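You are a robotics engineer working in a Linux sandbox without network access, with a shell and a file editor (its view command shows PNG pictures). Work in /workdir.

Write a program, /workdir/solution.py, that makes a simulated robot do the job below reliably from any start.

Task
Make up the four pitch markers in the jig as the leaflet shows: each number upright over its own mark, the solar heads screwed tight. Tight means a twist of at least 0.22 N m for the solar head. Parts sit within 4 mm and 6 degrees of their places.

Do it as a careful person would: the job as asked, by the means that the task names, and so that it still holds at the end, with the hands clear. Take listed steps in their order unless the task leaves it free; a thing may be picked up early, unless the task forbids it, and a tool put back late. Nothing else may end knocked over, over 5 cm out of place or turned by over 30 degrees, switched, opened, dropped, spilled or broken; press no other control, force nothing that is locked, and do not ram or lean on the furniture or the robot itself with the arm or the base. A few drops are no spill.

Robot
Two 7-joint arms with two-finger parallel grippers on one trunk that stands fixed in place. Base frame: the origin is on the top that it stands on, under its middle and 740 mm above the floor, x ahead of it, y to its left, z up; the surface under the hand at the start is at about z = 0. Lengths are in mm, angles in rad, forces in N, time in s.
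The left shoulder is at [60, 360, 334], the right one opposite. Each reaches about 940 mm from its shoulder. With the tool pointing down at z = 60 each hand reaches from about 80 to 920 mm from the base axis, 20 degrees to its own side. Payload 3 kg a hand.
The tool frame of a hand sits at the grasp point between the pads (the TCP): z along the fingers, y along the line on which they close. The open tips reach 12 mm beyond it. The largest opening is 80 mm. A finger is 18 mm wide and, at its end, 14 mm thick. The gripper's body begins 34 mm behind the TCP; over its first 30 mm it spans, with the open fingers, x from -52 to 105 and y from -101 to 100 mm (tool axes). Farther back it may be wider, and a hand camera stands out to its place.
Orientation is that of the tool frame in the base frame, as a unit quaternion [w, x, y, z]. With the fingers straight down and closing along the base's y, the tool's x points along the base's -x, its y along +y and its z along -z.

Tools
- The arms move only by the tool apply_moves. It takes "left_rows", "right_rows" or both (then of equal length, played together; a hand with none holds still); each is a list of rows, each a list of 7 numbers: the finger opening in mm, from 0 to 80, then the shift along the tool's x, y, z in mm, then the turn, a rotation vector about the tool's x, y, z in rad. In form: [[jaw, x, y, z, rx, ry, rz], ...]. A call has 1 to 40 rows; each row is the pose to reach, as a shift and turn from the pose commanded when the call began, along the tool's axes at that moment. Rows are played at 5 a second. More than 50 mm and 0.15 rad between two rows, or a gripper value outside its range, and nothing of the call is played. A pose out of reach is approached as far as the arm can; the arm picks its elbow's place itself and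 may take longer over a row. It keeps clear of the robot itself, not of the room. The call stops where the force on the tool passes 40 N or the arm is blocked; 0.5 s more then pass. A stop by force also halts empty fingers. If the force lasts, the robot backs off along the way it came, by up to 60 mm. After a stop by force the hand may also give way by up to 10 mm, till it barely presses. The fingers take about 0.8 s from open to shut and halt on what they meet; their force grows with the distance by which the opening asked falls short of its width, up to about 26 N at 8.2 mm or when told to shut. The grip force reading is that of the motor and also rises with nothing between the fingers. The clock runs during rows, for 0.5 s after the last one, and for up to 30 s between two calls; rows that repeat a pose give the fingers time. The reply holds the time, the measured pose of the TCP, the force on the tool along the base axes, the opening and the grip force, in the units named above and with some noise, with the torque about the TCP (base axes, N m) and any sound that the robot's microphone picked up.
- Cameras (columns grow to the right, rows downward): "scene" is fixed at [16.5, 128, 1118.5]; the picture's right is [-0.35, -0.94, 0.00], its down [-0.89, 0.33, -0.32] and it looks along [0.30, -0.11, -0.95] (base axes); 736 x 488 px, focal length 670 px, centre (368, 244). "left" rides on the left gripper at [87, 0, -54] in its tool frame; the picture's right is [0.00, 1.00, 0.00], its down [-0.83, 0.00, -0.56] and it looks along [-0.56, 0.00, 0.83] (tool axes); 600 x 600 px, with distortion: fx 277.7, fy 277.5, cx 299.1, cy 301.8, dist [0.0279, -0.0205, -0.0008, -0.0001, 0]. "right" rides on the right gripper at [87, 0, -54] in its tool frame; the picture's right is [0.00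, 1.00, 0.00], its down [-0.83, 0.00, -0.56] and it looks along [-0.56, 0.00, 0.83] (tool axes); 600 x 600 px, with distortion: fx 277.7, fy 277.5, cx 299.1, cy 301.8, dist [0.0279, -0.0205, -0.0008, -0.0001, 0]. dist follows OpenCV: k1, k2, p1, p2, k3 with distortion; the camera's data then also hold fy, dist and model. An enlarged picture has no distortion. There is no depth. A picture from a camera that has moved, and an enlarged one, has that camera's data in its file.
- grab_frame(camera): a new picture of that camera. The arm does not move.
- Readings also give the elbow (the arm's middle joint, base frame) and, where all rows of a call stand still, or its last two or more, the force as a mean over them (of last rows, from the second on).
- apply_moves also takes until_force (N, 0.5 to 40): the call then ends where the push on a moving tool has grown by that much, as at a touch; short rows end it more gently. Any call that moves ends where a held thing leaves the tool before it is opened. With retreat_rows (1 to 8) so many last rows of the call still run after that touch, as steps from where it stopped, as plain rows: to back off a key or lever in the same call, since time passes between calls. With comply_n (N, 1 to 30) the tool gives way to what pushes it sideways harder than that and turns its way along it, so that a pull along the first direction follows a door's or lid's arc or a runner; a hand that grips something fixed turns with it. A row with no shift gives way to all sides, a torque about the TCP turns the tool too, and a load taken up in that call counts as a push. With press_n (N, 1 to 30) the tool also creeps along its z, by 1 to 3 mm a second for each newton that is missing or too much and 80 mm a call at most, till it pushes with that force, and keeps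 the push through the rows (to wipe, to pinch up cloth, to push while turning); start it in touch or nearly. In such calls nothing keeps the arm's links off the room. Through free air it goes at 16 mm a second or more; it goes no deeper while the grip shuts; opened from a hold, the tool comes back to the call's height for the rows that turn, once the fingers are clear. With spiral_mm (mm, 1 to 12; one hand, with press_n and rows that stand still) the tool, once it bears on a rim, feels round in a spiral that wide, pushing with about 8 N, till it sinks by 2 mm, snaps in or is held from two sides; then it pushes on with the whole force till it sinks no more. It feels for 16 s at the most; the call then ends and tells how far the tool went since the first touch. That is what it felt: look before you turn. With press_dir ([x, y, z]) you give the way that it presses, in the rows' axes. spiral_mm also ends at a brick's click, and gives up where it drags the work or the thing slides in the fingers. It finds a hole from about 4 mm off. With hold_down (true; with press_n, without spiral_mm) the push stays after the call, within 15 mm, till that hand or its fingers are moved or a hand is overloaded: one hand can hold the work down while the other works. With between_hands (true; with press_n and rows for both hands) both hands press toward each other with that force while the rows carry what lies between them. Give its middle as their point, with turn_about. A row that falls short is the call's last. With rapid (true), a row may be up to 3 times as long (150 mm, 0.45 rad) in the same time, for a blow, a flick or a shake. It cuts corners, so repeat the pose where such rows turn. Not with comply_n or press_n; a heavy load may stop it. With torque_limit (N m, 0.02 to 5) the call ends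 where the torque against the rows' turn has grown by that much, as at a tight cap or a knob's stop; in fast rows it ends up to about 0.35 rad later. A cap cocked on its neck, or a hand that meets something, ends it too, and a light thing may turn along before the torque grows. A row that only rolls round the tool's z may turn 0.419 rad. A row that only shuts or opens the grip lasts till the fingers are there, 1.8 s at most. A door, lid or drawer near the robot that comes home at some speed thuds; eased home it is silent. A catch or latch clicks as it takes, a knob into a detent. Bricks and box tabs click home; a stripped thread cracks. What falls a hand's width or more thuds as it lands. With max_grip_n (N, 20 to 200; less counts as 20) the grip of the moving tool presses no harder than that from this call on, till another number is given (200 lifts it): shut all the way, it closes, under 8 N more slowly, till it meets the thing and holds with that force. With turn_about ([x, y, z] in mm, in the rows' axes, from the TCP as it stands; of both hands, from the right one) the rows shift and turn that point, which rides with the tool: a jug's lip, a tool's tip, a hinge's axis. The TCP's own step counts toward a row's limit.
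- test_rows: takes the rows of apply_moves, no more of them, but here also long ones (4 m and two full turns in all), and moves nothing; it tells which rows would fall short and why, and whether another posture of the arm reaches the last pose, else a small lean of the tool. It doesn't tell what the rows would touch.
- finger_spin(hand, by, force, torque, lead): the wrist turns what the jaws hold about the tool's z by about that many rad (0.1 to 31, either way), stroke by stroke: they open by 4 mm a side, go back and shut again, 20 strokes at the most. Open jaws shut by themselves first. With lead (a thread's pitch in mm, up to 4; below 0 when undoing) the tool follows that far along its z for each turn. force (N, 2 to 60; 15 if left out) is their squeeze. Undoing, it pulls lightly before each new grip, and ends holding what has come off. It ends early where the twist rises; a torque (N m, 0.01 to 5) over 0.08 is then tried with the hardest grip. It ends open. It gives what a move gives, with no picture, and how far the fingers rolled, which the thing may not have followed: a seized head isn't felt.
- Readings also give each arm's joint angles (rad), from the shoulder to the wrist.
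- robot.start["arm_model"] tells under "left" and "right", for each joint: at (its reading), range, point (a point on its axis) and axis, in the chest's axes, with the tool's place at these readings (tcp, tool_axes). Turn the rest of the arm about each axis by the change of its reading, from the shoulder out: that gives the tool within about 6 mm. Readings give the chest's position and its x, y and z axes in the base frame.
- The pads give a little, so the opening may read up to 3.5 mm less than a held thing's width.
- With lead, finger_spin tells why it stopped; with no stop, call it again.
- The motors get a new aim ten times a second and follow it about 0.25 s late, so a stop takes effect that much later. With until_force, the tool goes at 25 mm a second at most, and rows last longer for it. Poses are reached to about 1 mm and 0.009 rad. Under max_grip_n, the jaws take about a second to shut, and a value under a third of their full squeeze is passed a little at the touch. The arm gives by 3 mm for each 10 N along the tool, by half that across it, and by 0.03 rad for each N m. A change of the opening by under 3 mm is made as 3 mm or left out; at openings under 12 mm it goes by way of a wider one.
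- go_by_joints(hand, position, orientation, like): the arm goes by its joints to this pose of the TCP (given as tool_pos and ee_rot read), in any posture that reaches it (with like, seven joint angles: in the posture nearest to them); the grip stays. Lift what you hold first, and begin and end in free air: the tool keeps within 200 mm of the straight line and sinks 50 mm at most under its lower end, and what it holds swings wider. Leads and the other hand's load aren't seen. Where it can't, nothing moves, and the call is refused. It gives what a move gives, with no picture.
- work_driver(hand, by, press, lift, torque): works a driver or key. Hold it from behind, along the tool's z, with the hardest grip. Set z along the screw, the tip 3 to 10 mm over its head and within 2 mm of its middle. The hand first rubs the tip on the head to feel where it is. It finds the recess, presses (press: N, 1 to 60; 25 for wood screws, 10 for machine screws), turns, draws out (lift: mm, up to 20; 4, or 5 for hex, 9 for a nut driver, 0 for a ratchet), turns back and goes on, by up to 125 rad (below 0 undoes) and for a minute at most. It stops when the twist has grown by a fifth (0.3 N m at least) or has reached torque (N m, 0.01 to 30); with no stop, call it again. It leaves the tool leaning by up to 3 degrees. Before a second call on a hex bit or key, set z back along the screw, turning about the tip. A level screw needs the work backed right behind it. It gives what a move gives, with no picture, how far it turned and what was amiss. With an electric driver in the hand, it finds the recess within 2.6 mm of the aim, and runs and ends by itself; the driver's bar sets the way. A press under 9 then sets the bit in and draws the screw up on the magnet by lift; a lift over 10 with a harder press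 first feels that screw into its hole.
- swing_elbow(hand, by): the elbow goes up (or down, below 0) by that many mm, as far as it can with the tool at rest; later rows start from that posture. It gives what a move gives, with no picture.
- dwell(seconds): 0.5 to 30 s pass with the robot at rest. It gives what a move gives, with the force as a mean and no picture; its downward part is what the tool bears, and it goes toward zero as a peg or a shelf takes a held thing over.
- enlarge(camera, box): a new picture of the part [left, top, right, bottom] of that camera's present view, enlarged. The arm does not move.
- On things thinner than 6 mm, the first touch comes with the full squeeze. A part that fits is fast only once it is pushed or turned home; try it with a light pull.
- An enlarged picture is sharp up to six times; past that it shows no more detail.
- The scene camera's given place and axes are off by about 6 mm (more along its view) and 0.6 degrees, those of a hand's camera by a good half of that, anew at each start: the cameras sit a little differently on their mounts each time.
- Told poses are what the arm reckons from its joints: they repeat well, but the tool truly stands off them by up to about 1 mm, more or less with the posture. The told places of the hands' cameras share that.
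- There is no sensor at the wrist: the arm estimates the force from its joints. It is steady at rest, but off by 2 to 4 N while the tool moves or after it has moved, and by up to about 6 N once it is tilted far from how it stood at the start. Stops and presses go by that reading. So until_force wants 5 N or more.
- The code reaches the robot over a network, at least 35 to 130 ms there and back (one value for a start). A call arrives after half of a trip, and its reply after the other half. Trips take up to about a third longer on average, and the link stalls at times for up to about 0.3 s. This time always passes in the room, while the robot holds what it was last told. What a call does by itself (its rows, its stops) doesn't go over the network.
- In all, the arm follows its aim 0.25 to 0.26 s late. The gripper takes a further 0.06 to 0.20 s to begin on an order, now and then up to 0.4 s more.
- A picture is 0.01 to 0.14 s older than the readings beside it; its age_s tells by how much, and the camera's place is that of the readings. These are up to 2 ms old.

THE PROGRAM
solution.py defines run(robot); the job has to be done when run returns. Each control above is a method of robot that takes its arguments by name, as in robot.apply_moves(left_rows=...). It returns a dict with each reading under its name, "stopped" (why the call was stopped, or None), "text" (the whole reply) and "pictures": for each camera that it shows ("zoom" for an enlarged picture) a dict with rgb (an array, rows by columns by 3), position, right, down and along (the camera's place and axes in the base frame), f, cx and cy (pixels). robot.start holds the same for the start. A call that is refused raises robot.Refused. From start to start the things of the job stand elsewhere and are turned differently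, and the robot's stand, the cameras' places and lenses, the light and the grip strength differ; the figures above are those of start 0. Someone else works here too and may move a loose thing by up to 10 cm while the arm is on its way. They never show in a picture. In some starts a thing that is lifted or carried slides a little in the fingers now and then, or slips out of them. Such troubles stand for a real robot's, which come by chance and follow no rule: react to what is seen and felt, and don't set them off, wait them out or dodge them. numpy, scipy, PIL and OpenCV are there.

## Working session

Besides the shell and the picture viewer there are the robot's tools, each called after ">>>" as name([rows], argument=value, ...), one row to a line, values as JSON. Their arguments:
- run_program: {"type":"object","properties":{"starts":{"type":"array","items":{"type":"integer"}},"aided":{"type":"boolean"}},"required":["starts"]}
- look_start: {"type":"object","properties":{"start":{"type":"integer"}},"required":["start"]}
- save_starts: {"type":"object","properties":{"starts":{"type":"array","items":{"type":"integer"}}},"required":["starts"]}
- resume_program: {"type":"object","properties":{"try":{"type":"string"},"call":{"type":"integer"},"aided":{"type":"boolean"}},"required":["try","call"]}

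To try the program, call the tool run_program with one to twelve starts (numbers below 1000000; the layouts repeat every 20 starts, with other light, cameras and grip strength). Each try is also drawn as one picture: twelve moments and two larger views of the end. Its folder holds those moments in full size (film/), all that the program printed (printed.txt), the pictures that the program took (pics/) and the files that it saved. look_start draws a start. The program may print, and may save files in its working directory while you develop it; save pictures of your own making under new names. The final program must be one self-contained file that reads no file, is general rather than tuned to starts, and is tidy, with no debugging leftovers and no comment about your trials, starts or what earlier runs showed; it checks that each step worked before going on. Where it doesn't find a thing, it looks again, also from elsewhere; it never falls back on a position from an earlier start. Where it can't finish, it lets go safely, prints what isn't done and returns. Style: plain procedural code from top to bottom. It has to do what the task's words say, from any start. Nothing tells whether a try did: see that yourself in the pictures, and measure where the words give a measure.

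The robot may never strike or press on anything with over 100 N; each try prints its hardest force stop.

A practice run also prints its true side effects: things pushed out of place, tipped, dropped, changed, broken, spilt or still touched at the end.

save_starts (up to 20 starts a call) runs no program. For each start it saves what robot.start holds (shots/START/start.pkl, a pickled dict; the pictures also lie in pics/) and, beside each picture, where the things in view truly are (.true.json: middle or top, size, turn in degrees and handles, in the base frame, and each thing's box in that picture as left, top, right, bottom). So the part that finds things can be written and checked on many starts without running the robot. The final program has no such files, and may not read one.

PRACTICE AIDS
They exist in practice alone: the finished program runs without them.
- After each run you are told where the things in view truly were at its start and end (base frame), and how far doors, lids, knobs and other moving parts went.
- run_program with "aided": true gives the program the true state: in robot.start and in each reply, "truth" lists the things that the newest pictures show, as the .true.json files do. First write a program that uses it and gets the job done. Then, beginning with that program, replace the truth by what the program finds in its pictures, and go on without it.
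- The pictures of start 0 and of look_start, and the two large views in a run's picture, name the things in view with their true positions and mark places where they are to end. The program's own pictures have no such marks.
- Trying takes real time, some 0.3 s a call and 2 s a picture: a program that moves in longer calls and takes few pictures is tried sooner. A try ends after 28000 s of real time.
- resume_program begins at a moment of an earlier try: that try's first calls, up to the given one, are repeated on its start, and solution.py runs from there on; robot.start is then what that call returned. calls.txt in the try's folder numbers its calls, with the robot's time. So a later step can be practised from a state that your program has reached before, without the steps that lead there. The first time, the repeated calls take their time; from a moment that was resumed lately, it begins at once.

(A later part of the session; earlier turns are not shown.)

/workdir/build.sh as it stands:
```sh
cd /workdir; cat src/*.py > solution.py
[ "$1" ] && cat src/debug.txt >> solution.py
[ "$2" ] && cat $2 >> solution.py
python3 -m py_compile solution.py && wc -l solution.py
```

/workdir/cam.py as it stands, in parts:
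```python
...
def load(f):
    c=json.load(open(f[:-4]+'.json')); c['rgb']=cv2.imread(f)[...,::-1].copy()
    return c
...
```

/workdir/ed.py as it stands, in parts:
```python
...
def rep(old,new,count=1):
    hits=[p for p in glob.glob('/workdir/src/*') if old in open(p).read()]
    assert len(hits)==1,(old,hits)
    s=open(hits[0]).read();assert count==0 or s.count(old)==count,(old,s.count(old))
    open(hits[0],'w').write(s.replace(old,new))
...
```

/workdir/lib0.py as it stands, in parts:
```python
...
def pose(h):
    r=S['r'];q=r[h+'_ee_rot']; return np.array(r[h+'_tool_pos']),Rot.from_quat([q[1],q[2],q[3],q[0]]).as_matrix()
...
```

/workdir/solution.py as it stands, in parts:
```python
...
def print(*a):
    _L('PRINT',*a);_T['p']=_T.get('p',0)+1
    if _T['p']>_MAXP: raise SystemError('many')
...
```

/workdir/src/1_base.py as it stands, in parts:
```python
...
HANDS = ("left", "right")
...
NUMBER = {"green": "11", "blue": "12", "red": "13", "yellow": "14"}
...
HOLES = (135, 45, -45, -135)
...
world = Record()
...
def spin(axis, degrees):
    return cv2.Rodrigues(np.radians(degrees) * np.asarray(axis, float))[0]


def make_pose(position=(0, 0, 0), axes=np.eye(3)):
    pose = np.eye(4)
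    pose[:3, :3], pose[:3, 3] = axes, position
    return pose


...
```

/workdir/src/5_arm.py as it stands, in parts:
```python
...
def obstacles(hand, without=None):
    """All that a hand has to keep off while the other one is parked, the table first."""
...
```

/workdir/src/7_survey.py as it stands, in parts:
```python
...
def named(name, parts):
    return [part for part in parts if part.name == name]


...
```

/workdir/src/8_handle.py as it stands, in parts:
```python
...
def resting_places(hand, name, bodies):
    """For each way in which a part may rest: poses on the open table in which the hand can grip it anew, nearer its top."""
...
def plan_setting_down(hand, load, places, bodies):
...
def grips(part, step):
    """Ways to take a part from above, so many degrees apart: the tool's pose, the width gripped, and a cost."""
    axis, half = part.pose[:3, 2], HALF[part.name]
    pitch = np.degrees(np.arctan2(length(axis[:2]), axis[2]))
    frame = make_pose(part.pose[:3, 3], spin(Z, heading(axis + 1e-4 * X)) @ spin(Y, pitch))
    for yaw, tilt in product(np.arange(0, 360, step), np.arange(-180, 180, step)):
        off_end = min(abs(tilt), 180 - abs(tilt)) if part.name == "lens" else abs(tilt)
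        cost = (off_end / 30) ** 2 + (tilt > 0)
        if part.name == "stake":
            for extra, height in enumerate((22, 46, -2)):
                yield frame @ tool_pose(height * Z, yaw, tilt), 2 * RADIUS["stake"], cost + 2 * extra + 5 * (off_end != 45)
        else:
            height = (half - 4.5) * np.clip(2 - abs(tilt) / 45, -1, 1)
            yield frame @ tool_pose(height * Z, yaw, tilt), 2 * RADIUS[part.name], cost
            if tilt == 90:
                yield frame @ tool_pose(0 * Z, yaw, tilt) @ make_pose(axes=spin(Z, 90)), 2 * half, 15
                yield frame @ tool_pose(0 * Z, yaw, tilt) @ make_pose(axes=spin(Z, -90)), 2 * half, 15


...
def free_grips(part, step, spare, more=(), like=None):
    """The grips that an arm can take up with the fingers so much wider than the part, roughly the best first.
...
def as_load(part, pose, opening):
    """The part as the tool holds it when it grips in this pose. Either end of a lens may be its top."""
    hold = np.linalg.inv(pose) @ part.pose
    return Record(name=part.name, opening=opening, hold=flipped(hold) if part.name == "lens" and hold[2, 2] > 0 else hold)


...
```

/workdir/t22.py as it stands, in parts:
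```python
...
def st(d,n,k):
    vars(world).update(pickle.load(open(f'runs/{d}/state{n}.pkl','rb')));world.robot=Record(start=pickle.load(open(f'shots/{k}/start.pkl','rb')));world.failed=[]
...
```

```bash
cd /workdir && cat src/7_survey.py src/debug.txt x2.py t22.py ed.py rep.py
```

```text
# ---------------------------------------------------------------- looking round

def aimed_at(point, reach, yaw, tilt):
    """The tool pose that has a point in the middle of the hand camera's picture, so far from the lens."""
    return tool_pose(point, yaw, tilt) @ make_pose(-np.add((87, 0, -54), reach * np.array([-0.56, 0, 0.83])))


def bearing(hand, point):
    return heading(point - shoulder(hand))


def hands_for(point):
    """Both hands, the one that reaches the point more easily first."""
    return sorted(HANDS, key=lambda hand: abs(length((point - shoulder(hand))[:2]) - 450))


def look_from(choices):
    """A picture from the first of the hands and poses that can be taken up; None if none can."""
    for hand, pose in choices:
        way = follow(hand, [pose])
        if way and clearances(hand, way, 80, obstacles(hand)).min() > 20:
            try:
                travel(hand, pose)
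                set_jaw(hand, 80)
                return look(hand)
            except Setback as setback:
                print(setback)
    return None


def look_down_on(point, reach, turn=0):
    point = np.array(point, float)
    return look_from((hand, aimed_at(point, reach, yaw + turn, tilt)) for tilt in (30, 15, 0)
                     for hand in hands_for(point) for yaw in (0, bearing(hand, point), bearing(hand, point) + 180))


def look_across(point, yaw):
    """A close, slanting picture of a point, looking about toward a heading."""
    return look_from((hand, aimed_at(point, reach, yaw + turn, 0)) for reach in (220, 320)
                     for turn in (0, 40, -40, 180, 140, -140) for hand in hands_for(point))


def lookouts(middle):
    """Points all over the table to look down on, in one sweep."""
    return [(x, middle + y, 0) for k, y in enumerate(range(-500, 501, 250)) for x in (180, 400, 600)[::(-1) ** k]]


def note_parts(view):
    """Brings the list of loose parts up to date from a picture."""
    if view is None:
        return
    found = find_parts(view)

    def still_there(part):
        if any(length((part.pose - other.pose)[:2, 3]) < 32 for other in found):
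            return False
        plain = steepness(view, part.pose[:3, 3]) > 0.7 and outline(view, part.name, part.pose)[3].sum() > 0.95
        return not plain or search_pose(view, part.name, [part.pose], 10)[0] > 0.25

    world.loose = found + [part for part in world.loose if still_there(part)]


def calibrate_camera(hand):
    """Finds the hand camera's mounting error and the jig's exact pose, from pictures all round the jig."""
    views = []
    for attempt in range(3):
        for along, reach, turn in ((0, 340, None), (0, 210, 85), (100, 190, None), (-100, 190, None), (0, 210, -90), (0, 210, -175)):
            point = to_base(world.jig, along * Y)
            yaw = 10 * attempt + (0 if turn is None else bearing(hand, point) + SIDE[hand] * turn)
            view = look_from((hand, aimed_at(point, reach + more, yaw, tilt)) for more in (0, 60) for tilt in (0, 15, 30))
            views += [view] if view else []
        mount, jig, misfit = calibrate(views)
        if len(views) > 2 and misfit < 1:
            world.mount[hand], world.jig = mount, jig
            world.jig_for[hand] = jig
            return views
    raise Setback(f"the {hand} camera's pictures of the jig don't agree")


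def survey():
    """Finds the jig, the leaflet and the loose parts; gives the colours of the jig's marks."""
    views = []
    for count, point in enumerate([(430, 330, 0), (430, -330, 0), (430, 0, 0)] + lookouts(0), 1):
        view = look_down_on(point, 480)
        if view:
            world.cast.setdefault(view.hand, colour_cast(view))
            views.append(view)
        if count >= 3 and world.jig is None:
            world.jig = find_jig(views)
        if world.jig is not None:
            world.leaflet = find_leaflet(views)
        if world.leaflet is not None:
            break
    else:
        raise Setback("the jig and the leaflet don't show")
    close = calibrate_camera("right") + calibrate_camera("left")
    for view in views:
        view.pose = nudged(view.told, world.mount[view.hand], view.told)
    leaflet = find_leaflet(views)
    world.leaflet = world.leaflet if leaflet is None else leaflet
    for view in views + close:
        note_parts(view)
    seek(list(HALF), world.jig[:3, 3])
    world.cradle = [make_pose(part.pose[:3, 3], spin(Z, heading(part.pose[:3, 2]))) for part in named("stake", world.loose)]
    return read_marks(close)


def named(name, parts):
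    return [part for part in parts if part.name == name]


def seek(names, spot):
    """Looks over the table, from a spot outward and then more closely, while any part of these names is missing."""
    points = sorted([spot * (1, 1, 0)] + lookouts(world.jig[1, 3]), key=lambda point: length(point - spot))
    for reach, turn in ((380, 0), (280, 90), (280, -90)):
        for point in points:
            missing = [name for name in names if len(named(name, world.loose + world.fitted)) < (1 if name in NUMBER else 4)]
            if not missing:
                return
            note_parts(look_down_on(point, reach, turn))
        world.upset.update(missing)




# ================= practice harness
import pickle as _pk, sys as _sys, time as _time, traceback as _tb, builtins as _bi
_FILTER=False;_DROP=0;_MAXP=20
_log=open('log.txt','w');_views=[];_T={'t':None}
def _L(*a):
    _log.write(f"[{_T.get('n',0)} {world.reading.get('time_s',0):.0f}s] "+' '.join(str(np.round(x,2).tolist()) if isinstance(x,(np.ndarray,float,np.floating)) else str(x) for x in a)+'\n');_log.flush()
def print(*a):
    _L('PRINT',*a);_T['p']=_T.get('p',0)+1
    if _T['p']>_MAXP: raise SystemError('many')
def _nm(t): return t['name'].split()[0] if 'sleeve' in t['name'] else t['name'].split()[-1]
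def _near(name,p):
    c=[t for t in _T['t'] or [] if _nm(t)==name]
    return min(c,key=lambda t:length(t['centre']-p)) if c else None
class _Robot:
    def __init__(s,r): s._r=r;s.start=r.start;s.Refused=r.Refused
    def __getattr__(s,k):
        f=getattr(s._r,k)
        def g(**a):
            _T['n']=_T.get('n',0)+1
            who='/'.join(x.name for x in _tb.extract_stack()[:-1] if x.name not in('act','g','run','_run','<module>','fit','w','keep_trying','main','_run_code','_run_module_as_main'))[-60:]
            h=a.get('hand') or ('left' if 'left_rows' in a else 'right' if 'right_rows' in a else None)
            G=_T.setdefault('g',np.random.default_rng(int(np.sum(s._r.start['pictures']['left']['rgb'])) if _DROP else 0))
            drop=h and world.load[h] and ('carry' in who or 'pick' in who) and _T.setdefault('d',[]).count(_T.get('step'))<1 and G.random()<_DROP
            if drop and k=='go_by_joints':
                q=joint_angles(h)+G.uniform(.2,1)*(a['like']-joint_angles(h));p=arm_frames(h,q)[0]
                a=dict(hand=h,like=q.tolist(),position=p[:3,3].tolist(),orientation=np.roll(Rotation.from_matrix(p[:3,:3]).as_quat(),1).tolist())
            try:
                r=f(**a)
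                if drop:
                    _T['d'].append(_T.get('step'));_L('NOTE drop',world.load[h].name,np.round(r[h+'_tool_pos']));_T['n']+=2
                    s._r.apply_moves(**{h+'_rows':[[r[h+'_gripper_width']+14,0,0,0,0,0,0]]*2});r=s._r.apply_moves(**{h+'_rows':[[0,0,0,0,0,0,0]]*2})
            except s.Refused as e:
                _L('REFUSED',k,who,e,a.get('hand'),a.get('hand') and joint_angles(a['hand']),np.array(a.get('like',0.)),np.array(a.get('position',0.)));raise
            if r.get('truth'):
                _T['t']=r['truth'];K=_T.setdefault('K',[])
                for t in r['truth']:
                    if t['centre'][2]<40 and not any(world.load.values()) and not any(n==t['name'] and length(np.subtract(c,t['centre']))<5 for n,c in K):
                        if sum(n==t['name'] for n,c in K)>=(1 if 'sleeve' in t['name'] else 4): _L('NOTE moved',t['name'],t['centre'],t['tilt'])
                        K.append((t['name'],t['centre']))
            h=a.get('hand') or ('left' if 'left_rows' in a else 'right' if 'right_rows' in a else None)
            if h and h+'_tool_pos' in r:
                ex={x:(v[:90] if isinstance(v,str) else v) for x,v in r.items() if not x.startswith(('left_','right_','chest','time','text','truth','pictures','head pan')) and v and 'joints allow' not in x}
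                ld=world.load[h];t=ld and _near(ld.name,np.array(r[h+'_tool_pos']));held=''
                if t:
                    tp=make_pose(r[h+'_tool_pos'],Rotation.from_quat(np.roll(r[h+'_ee_rot'],-1)).as_matrix())
                    held=f"held {(to_local(tp,t['centre'])-ld.hold[:3,3]).round(1).tolist()} tilt {t['tilt']}/{np.degrees(np.arccos(min(1,(tp@ld.hold)[2,2]))):.0f} yaw {t['yaw']:.0f}"
                _L(' ',k[:5],who,h[0],r[h+'_tool_pos'],'F',r[h+'_wrist_force'],'w',r[h+'_gripper_width'],held,ex or '')
            return r
        return g
def _wrap(name,after):
    f=globals()[name]
    def w(*a,**k):
        t=_time.process_time();r=f(*a,**k);after(r,_time.process_time()-t,*a);return r
    globals()[name]=w
def _mv(v,dt,picture,hand,tl,opening):
    who=[x.name for x in _tb.extract_stack()]
    pic={k:x for k,x in picture.items() if k!='rgb'};pic['jpg']=cv2.imencode('.jpg',np.asarray(picture['rgb'],np.uint8),[1,95])[1]
    _pk.dump(dict(n=_T['n'],pic=pic,hand=hand,tool=tl,opening=opening,who=who,truth=_T['t'],step=_T.get('step'),world={k:x for k,x in vars(world).items() if k in('jig','leaflet','mount','cast','fitted','load','jig_for','cradle','upset')}),open('views.pkl','ab'))
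_wrap('make_view',_mv)
_wrap('calibrate',lambda r,dt,v:_L('CAL',v[0].hand,len(v),r[0][:3],np.degrees(r[0][3:]),r[1][:3,3],heading(r[1][:3,0]),r[2]))
def _fp(r,dt,v):
    out=[]
    for p in r:
        t=_near(p.name,p.pose[:3,3]);e=length(t['centre']-p.pose[:3,3]) if t else -1
        out.append(f"{p.name}{'' if abs(p.pose[2,2])>.7 or p.name=='stake' else '(L)'}:{p.score:.2f}"+(f"/{e:.1f}" if 0<=e<12 else f"@{p.pose[0,3]:.0f},{p.pose[1,3]:.0f}"+('FALSE' if _T['t'] else '')))
    _L('  SEE',*out)
    if _FILTER: r[:]=[p for p,o in zip(r,out) if 'FALSE' not in o]
_wrap('find_parts',_fp)
_wrap('plan_grip',lambda r,dt,p,*a:_L('GRIP',p.name,p.pose[:3,3],p.pose[:3,2],r and (r.hand,round(heading(r.pose[:3,1])-90),round(float(r.pose[2,0]),2),r.opening,round(float(r.cost),1)),dt))
def _rs(r,dt,v,name,hole):
    if name in NUMBER:
        p=seat_pose('left',name,hole)[:3,3];t=_near(name,p);s=_near('stake',p)
        _L('SEAT',name,r is not None and askew(r),t and wrapped(t['yaw']+90,120),s and length(s['centre']-p)<20 and wrapped(s['yaw'],90))
_wrap('read_seat',_rs)
_fit=fit
def fit(*a):
    _T['step']=a;_L('STEP',*a)
    _pk.dump({k:([Record(**{x:y for x,y in vars(p).items() if x!='view'},view=None) for p in x] if k=='loose' else {a:b for a,b in x.items() if a.startswith(('left','right','chest'))} if k=='reading' else x) for k,x in vars(world).items() if k not in('robot','view')},open(f"state{_T['n']}.pkl",'wb'))
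    r=_fit(*a);p=seat_pose('left',*a[:2])[:3,3];t=_near(a[0],p)
    if r: _L('DONE',*a,t and ((t['centre']-p).round(1).tolist(),t['yaw'],t['tilt']),[wrapped(_near(n,p)['yaw']+90,120) for n in NUMBER if _near(n,p) and _near(n,p)['centre'][2]>70])
    return r
_run=run
def run(robot):
    try: _run(_Robot(robot))
    except Exception: _L('CRASH',_tb.format_exc());_bi.print('CRASH')
    _L('END',_time.process_time())
_DROP=0.15;_MAXP=40
from off import *
def st(d,n,k):
    vars(world).update(pickle.load(open(f'runs/{d}/state{n}.pkl','rb')));world.robot=Record(start=pickle.load(open(f'shots/{k}/start.pkl','rb')));world.failed=[]
def worst(h,way,B,ld=None,w=80):
    r=clearances(h,way,w,B,ld);return [(int(i),round(r[i]),B[i].half) for i in np.argsort(r)[:2]]
if __name__=='__main__':
    st('030_start39',179,19);h='right';ld=world.load[h];B=obstacles(h);now=joint_angles(h);print(now,worst(h,[now],B,ld,15))
    for z in (200,340):
        w=follow(h,[tool(h),raised(tool(h),z)],now,True);print(len(w),w and worst(h,w,B,ld,15))
    ims=[]
    for r in records('runs/030_start34'):
        if r['n'] in (768,789):
            v=load_view(r);p=make_pose((730,-453,9));s,q=search_pose(v,'head',[p],6);m=measure_part(v,'head',q);print(s,m.score,outline(v,'head',p)[3].sum(),read_panel(v,m.pose) is not None)
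            ims.append(crop(v,p[:3,3],'head',m.pose,'',300,150))
    cv2.imwrite('m.png',np.hstack(ims));print(world.leaflet[:3,3])
import glob
def rep(old,new,count=1):
    hits=[p for p in glob.glob('/workdir/src/*') if old in open(p).read()]
    assert len(hits)==1,(old,hits)
    s=open(hits[0]).read();assert count==0 or s.count(old)==count,(old,s.count(old))
    open(hits[0],'w').write(s.replace(old,new))
def fn(name,new):
    """replace a whole top-level function"""
    import re
    for p in glob.glob('/workdir/src/*.py'):
        s=open(p).read();m=re.search(r'^def '+name+r'\(.*?(?=^\S|\Z)',s,re.S|re.M)
        if m:
            open(p,'w').write(s[:m.start()]+(new.strip('\n')+('\n\n\n' if not(p.endswith('9_run.py') and m.end()==len(s)) else '\n') if new.strip() else '')+s[m.end():]);return
    assert 0,name
import sys,glob,re,json
ds=sorted(glob.glob('runs/*'));n=sys.argv[1] if len(sys.argv)>1 else ds[-1][5:8]
for d in ds:
    if d[5:8]!=n: continue
    print('==',d);last=None;prev=[0,0,0];done=0
    for l in open(d+'/log.txt'):
        done+='DONE' in l
        if 'not done' in l: l='[] PRINT not done'
        m=re.search(r'held (\[.*?\])',l);show=re.search('PRINT|CRASH|END|^\\w+Error|NOTE',l)
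        if 'GRIP' in l: prev=[0,0,0]
        if m:
            v=json.loads(m[1]);show=show or (2.5<max(abs(a-b) for a,b in zip(v,prev)) and max(map(abs,v))<25);prev=v
        if 'stopped' in l and not re.search('as much as was asked|torque asked',l): show=True
        if re.search('slipped out|left the tool' if 'drop' in open(d+'/log.txt').read() else 'left the tool',l) if show else 0: continue
        if 'NOTE moved' in l and len(sys.argv)<3: continue
        if show and l.split(']',1)[-1]!=last: print('\n',done,re.sub(r" F \[.*?\]|'head pan, tilt': \[.*?\]|stopped in row \d+ \(\w+ hand\): |\.0\b",'',re.sub(' +',' ',l.strip()))[:170],end='');last=l.split(']',1)[-1]
        elif show: print('+',end='')
    print()
```

```bash
cd /workdir && cat src/2_pictures.py src/3_parts.py
```

```text
# ---------------------------------------------------------------- pictures

def make_view(picture, hand, tool, opening):
    """A picture with its camera's calibrated pose, and a mask of what the gripper leaves free."""
    axes = Rotation.from_matrix(np.transpose([picture[k] for k in ("right", "down", "along")]))
    told = make_pose(picture["position"], axes.as_matrix())
    rgb = cv2.GaussianBlur(np.asarray(picture["rgb"], np.float32), (0, 0), 0.8)
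    view = Record(hand=hand, rgb=rgb, log=np.log(rgb + 12), told=told,
                  pose=nudged(told, world.mount[hand], told),
                  focal=np.array([picture["f"], picture.get("fy", picture["f"])]),
                  middle=np.array([picture["cx"], picture["cy"]]),
                  dist=picture.get("dist", np.zeros(5)), free=np.ones(rgb.shape[:2], np.float32))
    boxes = [corners((-20, 20), (-100, 100), (-50, -32))]
    for side in (-1, 1):
        pad = corners((-10, 10), side * (opening / 2 + np.array([-1, 15])), (-9, 13))
        root = corners((-12, 12), side * (opening / 2 + np.array([7, 28])), (-38, -22))
        boxes.append(np.vstack([pad, root]))
    for box in boxes:
        rays = to_local(view.pose, to_base(tool, box))
        pixels = rays[:, :2] / rays[:, 2:] * view.focal + view.middle
        cv2.fillConvexPoly(view.free, cv2.convexHull(pixels.astype(np.int32)), 0)
    return view


def project(view, points, pose=None):
    """Pixels of points in the base frame; far outside the picture for those behind the camera."""
    rays = to_local(view.pose if pose is None else pose, points)
    depth = np.maximum(rays[..., 2], 1)
    x, y = rays[..., 0] / depth, rays[..., 1] / depth
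    k1, k2, p1, p2, k3 = view.dist
    r = np.minimum(x * x + y * y, 2.6)
    gain = 1 + r * (k1 + r * (k2 + r * k3)) + np.clip(2 * (p1 * y + p2 * x), -0.05, 0.05)
    return np.stack([x * gain + p2 * r, y * gain + p1 * r], -1) * view.focal + view.middle


def sample(image, pixels):
    """The image's values at a two-dimensional array of pixels; zero outside it."""
    return cv2.remap(image, np.clip(pixels, -99, 9999).astype(np.float32), None, cv2.INTER_LINEAR)


def pixels_per_mm(view, point):
    return view.focal[0] / max(to_local(view.pose, point)[2], 30)


def table_grid(height):
    """Points 2 mm apart on a level plane over the whole table, indexed by x, then y."""
    x, y = np.meshgrid(np.arange(-100, 860, 2.0), np.arange(-900, 900, 2.0), indexing="ij")
    return np.stack([x, y, np.full_like(x, height)], -1)


def ramp(values, zero, one):
    return np.clip((values - zero) / (one - zero), 0, 1).astype(np.float32)


def match_turned(image, step, size, angles, pattern):
    """Best response, and its angle, of a plan view to a pattern turned by each of the angles.

    pattern(along, across) gives two masks: where the image should be high, and where low.
    """
    span = np.arange(-(size // step), size // step + 1) * step
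    offsets = corners(span, span, (0,)).reshape(len(span), len(span), 3)
    responses = []
    for angle in angles:
        high, low = pattern(*(offsets @ spin(Z, angle)).transpose(2, 0, 1)[:2])
        responses.append(cv2.filter2D(image, -1, high / high.sum() - low / low.sum()))
    return np.max(responses, 0), np.array(angles)[np.argmax(responses, 0)]


def peaks(response, least, apart, count):
    found = np.argwhere((response >= cv2.dilate(response, np.ones((apart, apart)))) & (response > least))
    return sorted(map(tuple, found), key=lambda index: -response[index])[:count]


def colour_cast(view):
    """The log colour of a grey thing in this camera, judged from the wooden table."""
    red, blue = view.log[..., 0] - view.log[..., 1], view.log[..., 2] - view.log[..., 1]
    wood = (red > 0.08) & (red < 0.6) & (blue < -0.1) & (blue > -0.8) & (view.free > 0)
    return np.array([np.median(red[wood]) - 0.34, 0, np.median(blue[wood]) + 0.28], np.float32)


def likeness(view):
    """For each name of a part, and for paper, how well each pixel's colour suits it, from 0 to 1."""
    if not hasattr(view, "likeness"):
        log = view.log - world.cast[view.hand]
        red, blue = log[..., 0] - log[..., 1], log[..., 2] - log[..., 1]
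        hue, strength = np.degrees(np.arctan2(blue, red)), np.hypot(red, blue)

        def tinted(middle, width, least):
            return ramp(abs(wrapped(hue - middle)), width + 8, width) * ramp(strength, least, least + 0.12)

        wood = tinted(-42, 14, 0.2) * view.free
        level = log[..., 1]
        usual = (level * wood).sum() / (wood.sum() + 1)
        size = (int(view.focal[0] / 5),) * 2
        over_wood = level - (cv2.blur(level * wood, size) + 0.01 * usual) / (cv2.blur(wood, size) + 0.01)
        grey = ramp(strength, 0.38, 0.24)
        dull = np.maximum(grey, ramp(view.rgb.max(2), 16, 8))
        view.likeness = {
            "green": tinted(-122, 32, 0.15), "blue": tinted(122, 20, 0.15), "red": tinted(0, 17, 0.3),
            "yellow": tinted(-78, 14, 0.2), "lens": grey * ramp(over_wood, -0.6, -0.1),
            "stake": dull * ramp(over_wood, 0.9, 0.4), "head": np.maximum(dull, tinted(105, 30, 0.1)),
            "panel": tinted(105, 25, 0.2), "wood": wood, "grey": grey, "paper": grey * ramp(level - usual, -0.4, 0)}
    return view.likeness


def edge_normals(view, points, along, inward):
    """Pixels of edge points, their unit normals toward the inner side, and their lengths in pixels."""
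    pixels = project(view, points)
    step = project(view, points + along) - pixels
    normals = step[:, ::-1] * (-1, 1) / (length(step)[:, None] + 1e-9)
    normals *= np.sign(((project(view, points + inward) - pixels) * normals).sum(1))[:, None]
    return pixels, normals, length(step)


def find_edges(view, pixels, normals, reach, rising):
    """Offsets along the normals to the clearest edges, and a trust in each.

    Where rising is set, only an edge that is brighter on the inner side counts.
    """
    offsets = np.arange(-reach - 2, reach + 2.01, 0.25)
    lines = pixels[:, None] + offsets[:, None] * normals[:, None]
    slope = 4 * gaussian_filter1d(np.sqrt(sample(view.rgb, lines) + 12), 3, axis=1, order=1)
    slope = np.where(np.reshape(rising, (-1, 1)), slope.sum(2) / 1.7, length(slope))
    best = (slope * (1 - 0.6 * (offsets / (reach + 2)) ** 2)).argmax(1)
    trust = ramp(slope[np.arange(len(best)), best], 0.08, 0.4) * (sample(view.free, lines).min(1) > 0.99)
    return offsets[best], trust


# ---------------------------------------------------------------- seeing the parts

def edge_rows(points, along, inward, weight=1, rising=0):
    rows = np.zeros((len(points), 11))
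    rows[:, :3], rows[:, 3:6], rows[:, 6:9], rows[:, 9], rows[:, 10] = points, along, inward, weight, rising
    return rows


def line_edges(start, end, inward, weight=1, rising=0):
    count = int(length(end - start) / 3) + 1
    step = (end - start) / count
    return edge_rows(start + (np.arange(count)[:, None] + 0.5) * step, step, inward, weight, rising)


def cylinder_edges(eye, radius, low, high, bore=0):
    """The edges of a cylinder about the z axis that show from the eye."""
    angles = np.linspace(0, 2 * np.pi, 48, endpoint=False)
    out = np.stack([np.cos(angles), np.sin(angles), 0 * angles], 1)
    along = np.cross(Z, out) * angles[1]
    facing = out @ eye > radius
    rows = []
    for z, sign in ((low, -1), (high, 1)):
        if (eye[2] - z) * sign > 0:
            rows.append(edge_rows(out * radius + z * Z, along * radius, -out, np.where(facing, 0.2, 1)))
            if bore and abs(eye[2] - z) > 0.3 * length(eye):
                rows.append(edge_rows(out[::2] * bore + z * Z, along[::2] * 2 * bore, out[::2], 1, 1))
        else:
            rows.append(edge_rows(out * radius + z * Z, along * radius, -sign * Z)[facing])
    if length(eye[:2]) > 1.05 * radius:
        for sign in (-1, 1):
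            side = spin(Z, heading(eye) + sign * np.degrees(np.arccos(radius / length(eye[:2]))))[:, 0]
            rows.append(line_edges(side * radius + low * Z, side * radius + high * Z, -side))
    return np.vstack(rows)


def stake_edges(eye):
    """Post, stud, collar and the square, pointed spike."""
    across = np.cross(Z, eye) / length(eye[:2])
    post, stud, collar = (cylinder_edges(eye, *size) for size in ((8, -12, 59), (4, 62, 71), (19, -23, -18)))
    stud[:, 9] *= 0.3
    rows = [post[(post[:, 2] > -12) & (abs(post[:, :3] @ across) > 4.5)], stud[stud[:, 2] > 62],
            collar[abs(collar[:, :3] @ across) > 11]]
    square = corners((-1, 1), (-1, 1), (0,))
    order = np.argsort(square @ across / (length(eye[:2]) - 7 * square[:, :2] @ eye[:2] / length(eye[:2])))
    for corner, inward in ((square[order[0]], across), (square[order[-1]], -across)):
        rows.append(line_edges(7 * corner - 29 * Z, 7 * corner - 55.5 * Z, inward))
        rows.append(line_edges(7 * corner - 55.5 * Z, 2 * corner - 71 * Z, inward))
    rows.append(line_edges(-2 * across - 71 * Z, 2 * across - 71 * Z, Z))
    return np.vstack(rows)


def outline(view, name, pose):
    """The edges that a part in this pose shows: their rows, pixels, normals and weights, and the share in sight."""
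    eye = to_local(pose, view.pose[:3, 3])
    if name == "stake":
        rows = stake_edges(eye)
    else:
        rows = cylinder_edges(eye, RADIUS[name], -HALF[name], HALF[name], 0 if name == "head" else BORE)
    points, axes = to_base(pose, rows[:, :3]), pose[:3, :3].T
    pixels, normals, spans = edge_normals(view, points, rows[:, 3:6] @ axes, rows[:, 6:9] @ axes)
    weights = spans * rows[:, 9] / (spans @ rows[:, 9] + 1e-9)
    weights *= (sample(view.free, pixels[None])[0] > 0.99) & ~behind_jig(view.pose[:3, 3], points)
    return rows, pixels, normals, weights


def behind_jig(eye, points):
    rays = (eye - points) / length(eye - points)[:, None]
    steps = to_local(world.jig, points + np.arange(4, 90, 4)[:, None, None] * rays)
    return (abs(steps + 25 * Z) < (30, 180, 24)).all(2).any(0)


def search_pose(view, name, poses, reach, colour=None):
    """Slides each pose's outline over the picture, by up to reach; the best score and its pose."""
    like, wood = likeness(view)[colour or name], likeness(view)["wood"]
    best = (0, poses[0])
    for pose in poses:
        rows, pixels, normals, weights = outline(view, name, pose)
        steps = np.arange(-(reach // 2), reach // 2 + 1) * 2
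        shifts = corners(steps, steps, (0,))
        moves = (project(view, pose[:3, 3] + shifts) - project(view, pose[:3, 3]))[:, None]
        scale, places = pixels_per_mm(view, pose[:3, 3]), pixels + moves
        near, far = normals * max(1.5, 1.8 * scale), normals * max(3, 5 * scale)
        step = sample(view.log, places + near) - sample(view.log, places - near)
        bright = step.mean(2)
        contrast = np.where(rows[:, 10], 2 * bright, np.hypot(bright, 2 * length(step - bright[..., None])))
        inside = sample(like, places + far)
        outside = np.where((rows[:, 9] < 1) | (rows[:, 10] > 0), 1, sample(wood, places - far))
        merits = np.tanh(3 * np.maximum(contrast - 0.05, 0)) * (0.3 + 0.7 * inside) * (0.4 + 0.6 * outside)
        filled = inside @ weights / (weights.sum() + 1e-9)
        scores = merits @ weights / max(weights.sum(), 0.75) * ramp(filled, 0.1, 0.5)
        if scores.max() > best[0]:
            best = (scores.max(), shifted(pose, shifts[scores.argmax()]))
    return best


def refine_pose(views, name, pose, play, frame=None, reach=3):
    """Fits a part's edges to the pictures. play bounds the shifts and turns along the frame's axes."""
    frame = make_pose(pose[:3, 3]) if frame is None else frame
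    play = np.maximum(play, 1e-6)
    twist = np.zeros(6)
    for span in (reach, reach, reach / 2 + 0.5, 1.5, 1):
        now = nudged(pose, twist, frame)
        varied = [nudged(pose, twist + step, frame) for step in 1e-4 * np.eye(6)]
        slopes, misses, trusts = [], [], []
        for view in views:
            scale = pixels_per_mm(view, now[:3, 3])
            rows, pixels, normals, weights = outline(view, name, now)
            offsets, trust = find_edges(view, pixels, normals, span * scale, rows[:, 10])
            moved = np.array([project(view, to_base(other, rows[:, :3])) - pixels for other in varied])
            slopes.append((moved * normals).sum(2).T / 1e-4 / scale)
            misses.append(offsets / scale)
            trusts.append(100 * trust * weights * min(scale, 2))
        slopes, misses, trusts = np.vstack(slopes), np.concatenate(misses), np.concatenate(trusts)
        step = np.zeros(6)
        for _ in range(5):
            weighted = slopes.T * trusts / (1 + ((misses - slopes @ step) / (span / 2.5)) ** 2)
            step = np.linalg.solve(weighted @ slopes + np.diag(play ** -2.0), weighted @ misses - twist / play ** 2)
        twist += step
    return nudged(pose, twist, frame)


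def best_turn(ink, weights, pattern):
    """How well, at best, a ring of samples a degree apart matches a pattern, and the turn in degrees for that."""
    weights = weights / (weights.sum() + 1e-9)
    ink = ink - (weights * ink).sum()

    def turned_sums(first, second):
        return np.fft.irfft((np.fft.rfft(first) * np.fft.rfft(second).conj()).sum(0))

    spread = turned_sums(weights, pattern ** 2) - turned_sums(weights, pattern) ** 2
    matches = turned_sums(weights * ink, pattern) / np.sqrt(abs(spread) * (weights * ink ** 2).sum() + 1e-6)
    return matches.max(), matches.argmax()


def read_number(view, name, pose):
    """The sleeve's pose with an upright number on its -x side; None if the number can't be read."""
    degree = np.radians(RADIUS[name])
    pattern = np.zeros((81, 120), np.uint8)
    for digit, place in zip(NUMBER[name], (-8.9, 8.3)):
        line = np.add(STROKES[digit], (place, 0)) / degree + (60, 40)
        cv2.polylines(pattern, [np.round(line).astype(np.int32)], False, 1, 9)
    pattern = cv2.GaussianBlur(np.tile(pattern, 3).astype(float), (0, 0), 2)
    normals = np.array([spin(Z, angle)[:, 0] for angle in range(360)])
    best = (0.66, None)
    for way_up, lift in product((pose, flipped(pose)), (-1.5, 0, 1.5)):
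        points = to_base(way_up, RADIUS[name] * normals + (np.arange(-40, 41)[:, None, None] * degree + lift) * Z)
        rays, pixels = view.pose[:3, 3] - points, project(view, points)
        facing = (rays * (normals @ way_up[:3, :3].T)).sum(2) / length(rays)
        weights = ramp(facing, 0.1, 0.5) * sample(view.free, pixels)
        colours = sample(view.log, pixels)
        ink = -colours[..., 0] if name == "yellow" else colours.min(2)
        match, turn = best_turn(ink - (ink[:6].mean(0) + ink[-6:].mean(0)) / 2, weights, pattern)
        if match > best[0] and weights.mean() > 0.06:
            best = (match, way_up @ make_pose(axes=spin(Z, turn)))
    return best[1]


def read_panel(view, pose):
    """The head's pose with its solar panel on the +z side; None if neither face is plain to see."""
    eye = to_local(pose, view.pose[:3, 3])
    pose = pose if eye[2] > 0 else flipped(pose)
    span = np.arange(-29, 29.1, 0.5)
    face = corners(span, span, (9.5,)).reshape(len(span), len(span), 3)
    pixels = project(view, to_base(pose, face))
    picture = sample(view.log[..., 0], pixels)
    picture -= cv2.GaussianBlur(picture, (0, 0), 8)
    matches = 0
    for angle in range(0, 90, 3):
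        offsets = abs(face[18:-18, 18:-18] @ spin(Z, angle))[..., :2]
        outer = offsets.max(2) - PANEL
        frame_and_cross = ramp(np.where(outer > 0, outer, np.minimum(-outer, offsets.min(2))), 1.2, 0.6)
        pattern = cv2.GaussianBlur(frame_and_cross, (0, 0), 2.5)
        matches = np.maximum(matches, cv2.matchTemplate(picture, pattern, cv2.TM_CCOEFF_NORMED))
    if matches.max() > 0.45:
        return pose @ make_pose(face[40:-40, 40:-40].reshape(-1, 3)[matches.argmax()] * (1, 1, 0))
    plain = abs(eye[2]) > 0.4 * length(eye) and pixels_per_mm(view, pose[:3, 3]) > 0.9
    bare = sample(view.free * (1 - likeness(view)["panel"]), pixels)[length(face[..., :2]) < 18].mean() > 0.95
    return flipped(pose) if plain and bare and "head" in world.upset else None


def read_way_up(view, name, pose):
    """The pose with the part's own top on its +z side; None if the picture doesn't tell."""
    if name in NUMBER:
        return read_number(view, name, pose)
    return read_panel(view, pose) if name == "head" else pose


def rests(name):
    """How a part may rest on the table, the best way first: its angle from upright and the height of its middle."""
    return [(98, 16.3)] if name == "stake" else [(0, HALF[name]), (90, RADIUS[name]), (180, HALF[name])]


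def resting_poses(view, spot, pitch, height, headings):
    """Poses with their middle at a height on the line of sight through the spot."""
    eye = view.pose[:3, 3]
    middle = eye + (spot - eye) * (height - eye[2]) / (spot[2] - eye[2])
    return [make_pose(middle, spin(Z, angle) @ spin(Y, pitch)) for angle in headings]


def measure_part(view, name, pose, read=False):
    """A part as this picture shows it, at the height and slope of a rough pose. A number or panel adds to its score."""
    pose = refine_pose([view], name, pose, (9, 9, 0, 0, 0, 0.2 * length(pose[:2, 2])))
    part = Record(name=name, pose=pose, view=view, read=read, score=search_pose(view, name, [pose], 0)[0])
    pose = read_way_up(view, name, pose)
    if pose is not None:
        printed = name in NUMBER or name == "head" and to_local(pose, view.pose[:3, 3])[2] > 0
        part.pose, part.read, part.score = pose, True, part.score + 0.3 * printed
    return part


def find_round_parts(view, name):
    grid = table_grid(1.3 * HALF[name])[::2, ::2]
    like = sample(likeness(view)[name] * view.free, project(view, grid))
    response = cv2.GaussianBlur(like, (0, 0), 3.5) - cv2.GaussianBlur(like, (0, 0), 9)
    parts = []
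    for index in peaks(response * on_table(view, grid), 0.12, 7, 12):
        score, pose = search_pose(view, name, resting_poses(view, grid[index], *rests(name)[0], [0]), 18)
        if score < 0.8 and name in world.upset:
            other, lying = search_pose(view, name, resting_poses(view, grid[index], *rests(name)[1], range(0, 180, 12)), 14)
            if other > max(score + 0.05, 0.6):
                score, pose = other, lying
        if score > 0.33:
            parts.append(measure_part(view, name, pose))
    return parts


def find_stakes(view):
    grid = table_grid(CRADLE_HEIGHT)[::2, ::2]
    like = sample(likeness(view)["stake"] * view.free, project(view, grid))
    response, angles = match_turned(like, 4, 76, range(0, 180, 6), lambda along, across: (
        ramp(abs(across), 9, 5) * (abs(along) < 66), ramp(abs(abs(across) - 20), 8, 4) * (abs(along) < 66)))
    parts = []
    for index in peaks(response * on_table(view, grid), 0.35, 9, 10):
        cradled = not world.cradle or min(length(slot[:3, 3] - grid[index]) for slot in world.cradle) < 40
        pitch, height = (90, CRADLE_HEIGHT) if cradled else rests("stake")[0]
        headings = angles[index] + np.array([-3, 0, 3, 177, 180, 183])
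        score, pose = search_pose(view, "stake", resting_poses(view, grid[index], pitch, height, headings), 18)
        if score > 0.4:
            parts.append(measure_part(view, "stake", pose))
    return parts


def find_parts(view):
    """The loose parts that a picture shows, known ones and new ones. Of two finds that overlap, the better one counts."""
    found = [(part.score, part) for name in HALF
             for part in (find_stakes(view) if name == "stake" else find_round_parts(view, name))]
    for known in world.loose:
        score, pose = search_pose(view, known.name, [known.pose], 6)
        if score > 0.25 and steepness(view, pose[:3, 3]) > 0.3:
            part = measure_part(view, known.name, pose, known.read)
            found.append((part.score + 0.1, part))
    parts = []
    for score, part in sorted(found, key=lambda find: -find[0] - 0.25 * (find[1].name in NUMBER)):
        sight = np.linspace(view.pose[:3, 3], 1.3 * part.pose[:3, 3] - 0.3 * view.pose[:3, 3], 200)
        others = parts + [other for other in world.fitted if length((other.pose - part.pose)[:2, 3]) > 10]
        least = 0.6 if part.read or part.name in NUMBER else 0.72 if part.name in world.upset else np.inf
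        if score > least and all(distance(body, sight).min() > 0 for body in part_solids(others)):
            parts.append(part)
    return parts


def steepness(view, points):
    """The sine of the angle at which the camera looks down on the points."""
    rays = view.pose[:3, 3] - points
    return rays[..., 2] / length(rays)


def on_table(view, points):
    """Which points lie over the table, are seen steeply enough, and don't show against the leaflet or the robot."""
    x, y, _ = np.moveaxis(to_local(world.jig, points), -1, 0)
    clear = np.ones_like(view.free)
    sheet = to_base(world.leaflet, corners((0,), np.linspace(-210, 210, 9), np.linspace(0, 297, 9)) @ LEAN.T)
    cv2.fillConvexPoly(clear, cv2.convexHull(project(view, sheet).astype(np.int32)), 0)
    clear = (sample(clear, project(view, points)) > 0) | (to_local(world.leaflet, points)[..., 0] < -4)
    feet = length(np.stack([np.maximum(points[..., 0] - 60, 0), abs(points[..., 1]) - 360], -1)) < 95
    feet |= length(points[..., :2]) < 70
    return (x < 450) & (points[..., 0] > -20) & (abs(y) < 645) & clear & ~feet & (steepness(view, points) > 0.5)
```

```bash
cd /workdir && export OMP_NUM_THREADS=1 && ls runs | tail -25 && cat > t24.py <<'E'
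from t22 import *
d='029_start31';k=11
S=sorted(int(f.split('state')[1][:-4]) for f in glob.glob(f'runs/{d}/state*'))
st(d,S[5],k);print(len(world.fitted))
name,hole=list(zip(['stake']*4+list(NUMBER)+['lens']*4+['head']*4,HOLES*4))[len(world.fitted)]
part=named(name,world.loose)[0]
part.pose=make_pose(part.pose[:3,3],spin(Y,180));print(part.pose[:3,3])
G=sorted(islice(free_grips(part,15,14),40),key=lambda g:g.cost)
B={h:obstacles(h,part) for h in HANDS}
P={h:resting_places(h,name,B[h]) for h in HANDS}
print({h:[len(p) for p in P[h]] for h in HANDS})
for g in G[:40:2]:
    g.load=as_load(part,g.pose,g.opening);pl=plan_setting_down(g.hand,g.load,P[g.hand],B[g.hand])
    print(g.hand,round(g.cost,1),g.load.hold[2,:3].round(2),g.load.hold[:3,3].round(),g.pose[2,:3].round(2),g.span,pl and pl.rank)
E
python3 t24.py
```

```text
024_start20
024_start27
025_start21
025_start22
025_start23
025_start24
025_start25
025_start26
026_start25
026_start28
026_start29
026_start30
026_start31
026_start32
026_start33
027_start30
028_start30
029_start28
029_start30
030_start34
030_start35
030_start36
030_start37
030_start38
030_start39Traceback (most recent call last):
  File "/workdir/t24.py", line 4, in <module>
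    st(d,S[5],k);print(len(world.fitted))
         ~^^^
IndexError: list index out of range
```

```bash
cd /workdir && export OMP_NUM_THREADS=1 && sed -i 's/029_start31/026_start31/' t24.py && python3 t24.py
```

```text
5
[279.2308828  238.50730698  25.        ]
{'left': [31, 19, 19], 'right': [33, 20, 20]}
right 25.5 [-0.61  0.35  0.71] [-14.   0.  17.] [ 0.71  0.   -0.71] 43.6 3
left 27.8 [-0.35  0.61  0.71] [-14.  -0.  17.] [ 0.71  0.   -0.71] 43.6 3
right 28.7 [-0.35  0.35  0.87] [-10.  -0.  19.] [ 0.5   0.   -0.87] 43.6 3
right 32.9 [-0.22  0.13  0.97] [-5.  0. 21.] [ 0.26  0.   -0.97] 43.6 3
right 33.2 [-0.25  0.07  0.97] [-5. -0. 21.] [ 0.26  0.   -0.97] 43.6 3
right 33.6 [0.18 0.18 0.97] [-5.  0. 21.] [ 0.26  0.   -0.97] 43.6 3
right 34.1 [-0.22  0.13  0.97] [ 5.  0. 21.] [-0.26 -0.   -0.97] 43.6 3
right 35.1 [0.18 0.18 0.97] [ 5. -0. 21.] [-0.26 -0.   -0.97] 43.6 3
right 35.1 [ 0.22 -0.13  0.97] [-5.  0. 21.] [ 0.26 -0.   -0.97] 43.6 3
right 35.7 [-0.22 -0.13  0.97] [-5. -0. 21.] [ 0.26 -0.   -0.97] 43.6 3
right 36.2 [0.26 0.   0.97] [-5.  0. 21.] [ 0.26  0.   -0.97] 43.6 3
right 37.6 [0.13 0.22 0.97] [-5.  0. 21.] [ 0.26  0.   -0.97] 43.6 3
right 38.2 [0. 0. 1.] [ 0.  0. 20.] [-0. -0. -1.] 43.6 3
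right 38.2 [0. 0. 1.] [-0.  0. 20.] [-0. -0. -1.] 43.6 3
right 38.3 [0. 0. 1.] [ 0.  0. 20.] [-0.  0. -1.] 43.6 3
right 38.5 [0. 0. 1.] [-0. -0. 20.] [ 0. -0. -1.] 43.6 3
right 39.0 [0. 0. 1.] [ 0.  0. 20.] [-0.  0. -1.] 43.6 3
right 41.0 [0. 0. 1.] [-0. -0. 20.] [ 0.  0. -1.] 43.6 3
right 41.4 [-0.  0.  1.] [ 0.  0. 20.] [ 0. -0. -1.] 43.6 3
```

```bash
cd /workdir && export OMP_NUM_THREADS=1 && cat >> t24.py <<'E'
print('---')
g=G[0];part.pose=plan_setting_down(g.hand,g.load,P[g.hand],B[g.hand]).goal;print(part.pose[:3,3])
for step,spare,n in ((15,14,40),(7.5,7,100)):
  t=time.time();G=sorted(islice(free_grips(part,step,spare),n),key=lambda g:g.cost);print(time.time()-t)
  seen={}
  for g in G:
    key=(g.hand,round(g.pose[2,0],2));seen[key]=seen.get(key,0)+1
    if seen[key]>1: continue
    g.load=as_load(part,g.pose,g.opening);pl=plan_setting_down(g.hand,g.load,P[g.hand],B[g.hand])
    print(g.hand,round(g.cost,1),g.load.hold[2,:3].round(2),g.load.hold[:3,3].round(),g.pose[2,:3].round(2),g.span,pl and pl.rank)
  print(seen)
E
python3 t24.py | sed -n '/---/,$p'
```

```text
---
[ 415.5196511  -419.64777764   25.        ]
0.6797788143157959
right 25.3 [-0.64  0.3   0.71] [-14.  -0.  17.] [ 0.71  0.   -0.71] 43.6 3
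left 25.5 [ 0.7  -0.12  0.71] [-14.   0.  17.] [ 0.71 -0.   -0.71] 43.6 3
right 28.6 [-0.45  0.21  0.87] [-10.   0.  19.] [ 0.5   0.   -0.87] 43.6 3
left 28.8 [0.5  0.04 0.87] [-10.   0.  19.] [ 0.5  -0.   -0.87] 43.6 3
{('right', np.float64(0.71)): 21, ('left', np.float64(0.71)): 4, ('right', np.float64(0.5)): 12, ('left', np.float64(0.5)): 3}
1.95975923538208
right 24.0 [-0.67  0.43  0.61] [-14.   0.  13.] [ 0.79  0.   -0.61] 43.6 3
left 24.2 [ 0.78 -0.14  0.61] [-14.   0.  13.] [ 0.79 -0.   -0.61] 43.6 3
right 25.3 [-0.6   0.38  0.71] [-14.   0.  17.] [ 0.71  0.   -0.71] 43.6 3
left 25.5 [ 0.71 -0.03  0.71] [-14.   0.  17.] [ 0.71 -0.   -0.71] 43.6 3
{('right', np.float64(0.79)): 43, ('left', np.float64(0.79)): 9, ('right', np.float64(0.71)): 39, ('left', np.float64(0.71)): 9}
```

```bash
cd /workdir && export OMP_NUM_THREADS=1 && python3 - <<'E'
from ed import *
rep("cost = (off_end / 30) ** 2 + (tilt > 0)","cost = (off_end / 30) ** 2 + (0 < tilt < 120) + 10 * (tilt < -120)  # the camera needs room over the table")
E
./build.sh debug && head -30 off.py && (timeout 550 python3 t23.py 1 45 > o1.txt 2>&1 & timeout 550 python3 t23.py 2 45 > o2.txt 2>&1; wait; cat o1.txt o2.txt)
```

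```text
1583 solution.py
import glob,pickle,time,sys,re,json
exec(''.join(open(f).read() for f in sorted(glob.glob('/workdir/src/*.py'))))
from mont import mont
S0=pickle.load(open('/workdir/shots/0/start.pkl','rb'))
vars(world).update(robot=Record(start=S0),reading=dict(S0),jig=None,leaflet=None,loose=[],fitted=[],cradle=[],upset=set(),failed=[],load=dict.fromkeys(HANDS))
def nm(t): return t['name'].split()[0] if 'sleeve' in t['name'] else t['name'].split()[-1]
def records(d):
    with open(d+'/views.pkl','rb') as f:
        while True:
            try: r=pickle.load(f)
            except EOFError: return
            r['dir']=d;yield r
def load_view(r,keep=()):
    vars(world).update({k:v for k,v in r['world'].items() if k not in keep});p=dict(r['pic']);p['rgb']=cv2.imdecode(p['jpg'],1)
    return make_view(p,r['hand'],r['tool'],r['opening'])
def crop(v,p,name,pose,txt,S=150,mm=None):
    im=(255*(v.rgb[...,::-1]/255)**0.6).astype(np.uint8);u=project(v,p);r=pixels_per_mm(v,p)*(mm or (90 if name=='stake' else 50));k=S/2/r
    im=cv2.warpAffine(im,np.array([[k,0,S/2-k*u[0]],[0,k,S/2-k*u[1]]]),(S,S))
    if pose is not None:
        _,px,_,w=outline(v,name,pose)
        for q in px[w>0]: cv2.circle(im,tuple(((q-u)*k+S/2).round().astype(int)),0,(0,255,0))
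    for i,t in enumerate(txt.split('\n')): cv2.putText(im,t,(1,10+11*i),0,0.36,(0,255,255))
    return im
12 head 90 [567. -89.] [ 193. -169.] 25 r0 1s
3 green 90 [245. 440.] [-129.  260.] 78 l0 1s
10 stake 98 [ 283. -187.] [ -91. -267.] 33 l0 2s
1 green 90 [585. 395.] [210. 415.] 60 l0 1s
3 blue 180 [ 342. -165.] [ -32. -345.] 25 l2 l0 10s
6 lens 90 [ 551. -435.] [ 177. -415.] 17 r0 1s
6 stake 98 [510. -12.] [136.   8.] 14 r0 7s
1 stake 98 [501. 145.] [126. 165.] 9 r0 2s
9 lens 90 [480. -95.] [156. -25.] 29 r0 8s
13 lens 90 [ 36. 186.] [-288.  156.] 50 r0 1s
5 head 90 [202. 222.] [-172.  241.] 67 r2 r0 16s
1 head 180 [ 160. -133.] [-215. -113.] 54 l2 l0 13s
12 stake 98 [ 280. -365.] [ -94. -445.] 58 r1 r0 9s
6 lens 90 [271. 182.] [-103.  202.] 23 l0 1s
8 head 90 [496. -62.] [ 122. -142.] 57 r0 1s
10 stake 98 [ 207. -304.] [-167. -384.] 31 NONE 4s
4 stake 98 [ 181. -214.] [-194. -195.] 8 l0 7s
11 head 180 [115.  70.] [-260.  -10.] 29 r2 r0 11s
8 lens 90 [152. 499.] [-222.  419.] 44 l2 l0 7s
13 stake 98 [ 405. -251.] [  81. -281.] 0 l1 l0 9s
2 head 180 [235. -13.] [-140.  -94.] 83 r2 r0 16s
6 stake 98 [ 468. -147.] [  94. -127.] 12 NONE 5s
10 red 90 [210. 394.] [-164.  314.] 20 l2 l0 8s
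11 lens 90 [264. 315.] [-111.  235.] 24 r0 2s
5 yellow 180 [486.  75.] [112.  94.] 61 r2 r0 18s
5 stake 98 [572. 389.] [198. 408.] 35 l1 l0 16s
12 lens 90 [ 562. -350.] [ 188. -430.] 68 r0 1s
13 stake 98 [500. 183.] [176. 153.] 21 NONE 5s
2 head 90 [109. 499.] [-266.  418.] 30 l2 l0 6s
2 blue 180 [ 109. -220.] [-266. -301.] 25 l2 l0 10s
12 yellow 180 [312. 384.] [-62. 304.] 72 r2 r0 15s
10 lens 90 [ 396. -145.] [  22. -225.] 2 r0 3s
5 lens 90 [ 378. -411.] [   4. -392.] 71 r0 1s
8 stake 98 [494. 378.] [120. 298.] 11 l0 2s
5 green 180 [185. 231.] [-189.  250.] 48 r2 r0 10s
4 green 180 [ 233. -313.] [-142. -294.] 39 l2 l0 11s
13 blue 90 [ 447. -337.] [ 123. -367.] 40 r0 5s
5 yellow 90 [ 103. -222.] [-271. -203.] 13 NONE 3s
4 stake 98 [255. -10.] [-120.    9.] 0 l1 l0 19s
10 red 180 [179. 426.] [-195.  346.] 12 l3 l2 l0 21s
8 head 180 [286.  95.] [-88.  15.] 32 r3 r2 r0 38s
4 yellow 90 [394. 277.] [ 19. 296.] 4 r0 1s
8 head 90 [ 346. -175.] [ -28. -255.] 38 l0 1s
9 lens 90 [332. 169.] [  8. 239.] 15 r0 1s
10 stake 98 [ 507. -280.] [ 133. -360.] 20 l0 2s
5 head 180 [192. 151.] [-182.  170.] 118 r2 r0 11s
12 head 90 [556. 336.] [182. 256.] 11 l0 1s
8 stake 98 [265. 101.] [-109.   21.] 9 r0 3s
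10 green 180 [ 574. -316.] [ 200. -396.] 14 r2 r0 9s
5 head 180 [544. 311.] [170. 330.] 3 l3 l3 l3 l3 l3 60s
12 head 180 [ 119. -141.] [-255. -221.] 91 r2 r0 14s
5 lens 90 [503.  23.] [129.  42.] 54 r2 r0 29s
13 head 180 [ 449. -314.] [ 125. -344.] 41 r2 r0 10s
5 lens 90 [261. 158.] [-113.  177.] 61 r0 1s
13 lens 90 [103. -68.] [-221.  -98.] 26 l0 1s
13 lens 90 [ 243. -154.] [ -81. -184.] 27 r0 9s
1 stake 98 [ 97. 159.] [-278.  179.] 31 r1 r0 6s
3 head 180 [317.  50.] [ -57. -130.] 0 r2 r0 16s
4 yellow 90 [491.  84.] [116. 103.] 60 r2 r0 18s
2 lens 90 [ 456. -131.] [  81. -212.] 22 r0 1s
4 head 90 [155. -80.] [-220.  -61.] 63 r0 8s
3 head 180 [ 120. -134.] [-254. -314.] 82 l2 r0 14s
4 yellow 90 [259. 111.] [-116.  130.] 60 r0 1s
4 lens 90 [ 158. -238.] [-217. -219.] 36 l0 1s
13 blue 90 [  54. -160.] [-270. -190.] 67 l2 l0 13s
10 head 180 [ 230. -319.] [-144. -399.] 46 l2 l0 12s
3 yellow 180 [345. -38.] [ -29. -218.] 2 r2 l0 15s
5 head 90 [ 566. -371.] [ 192. -352.] 12 r0 1s
11 stake 98 [ 331. -306.] [ -44. -386.] 60 r0 1s
2 red 90 [ 198. -221.] [-177. -302.] 18 l0 3s
```

```bash
cd /workdir && ./build.sh debug x2.py
```

```text
1584 solution.py
```

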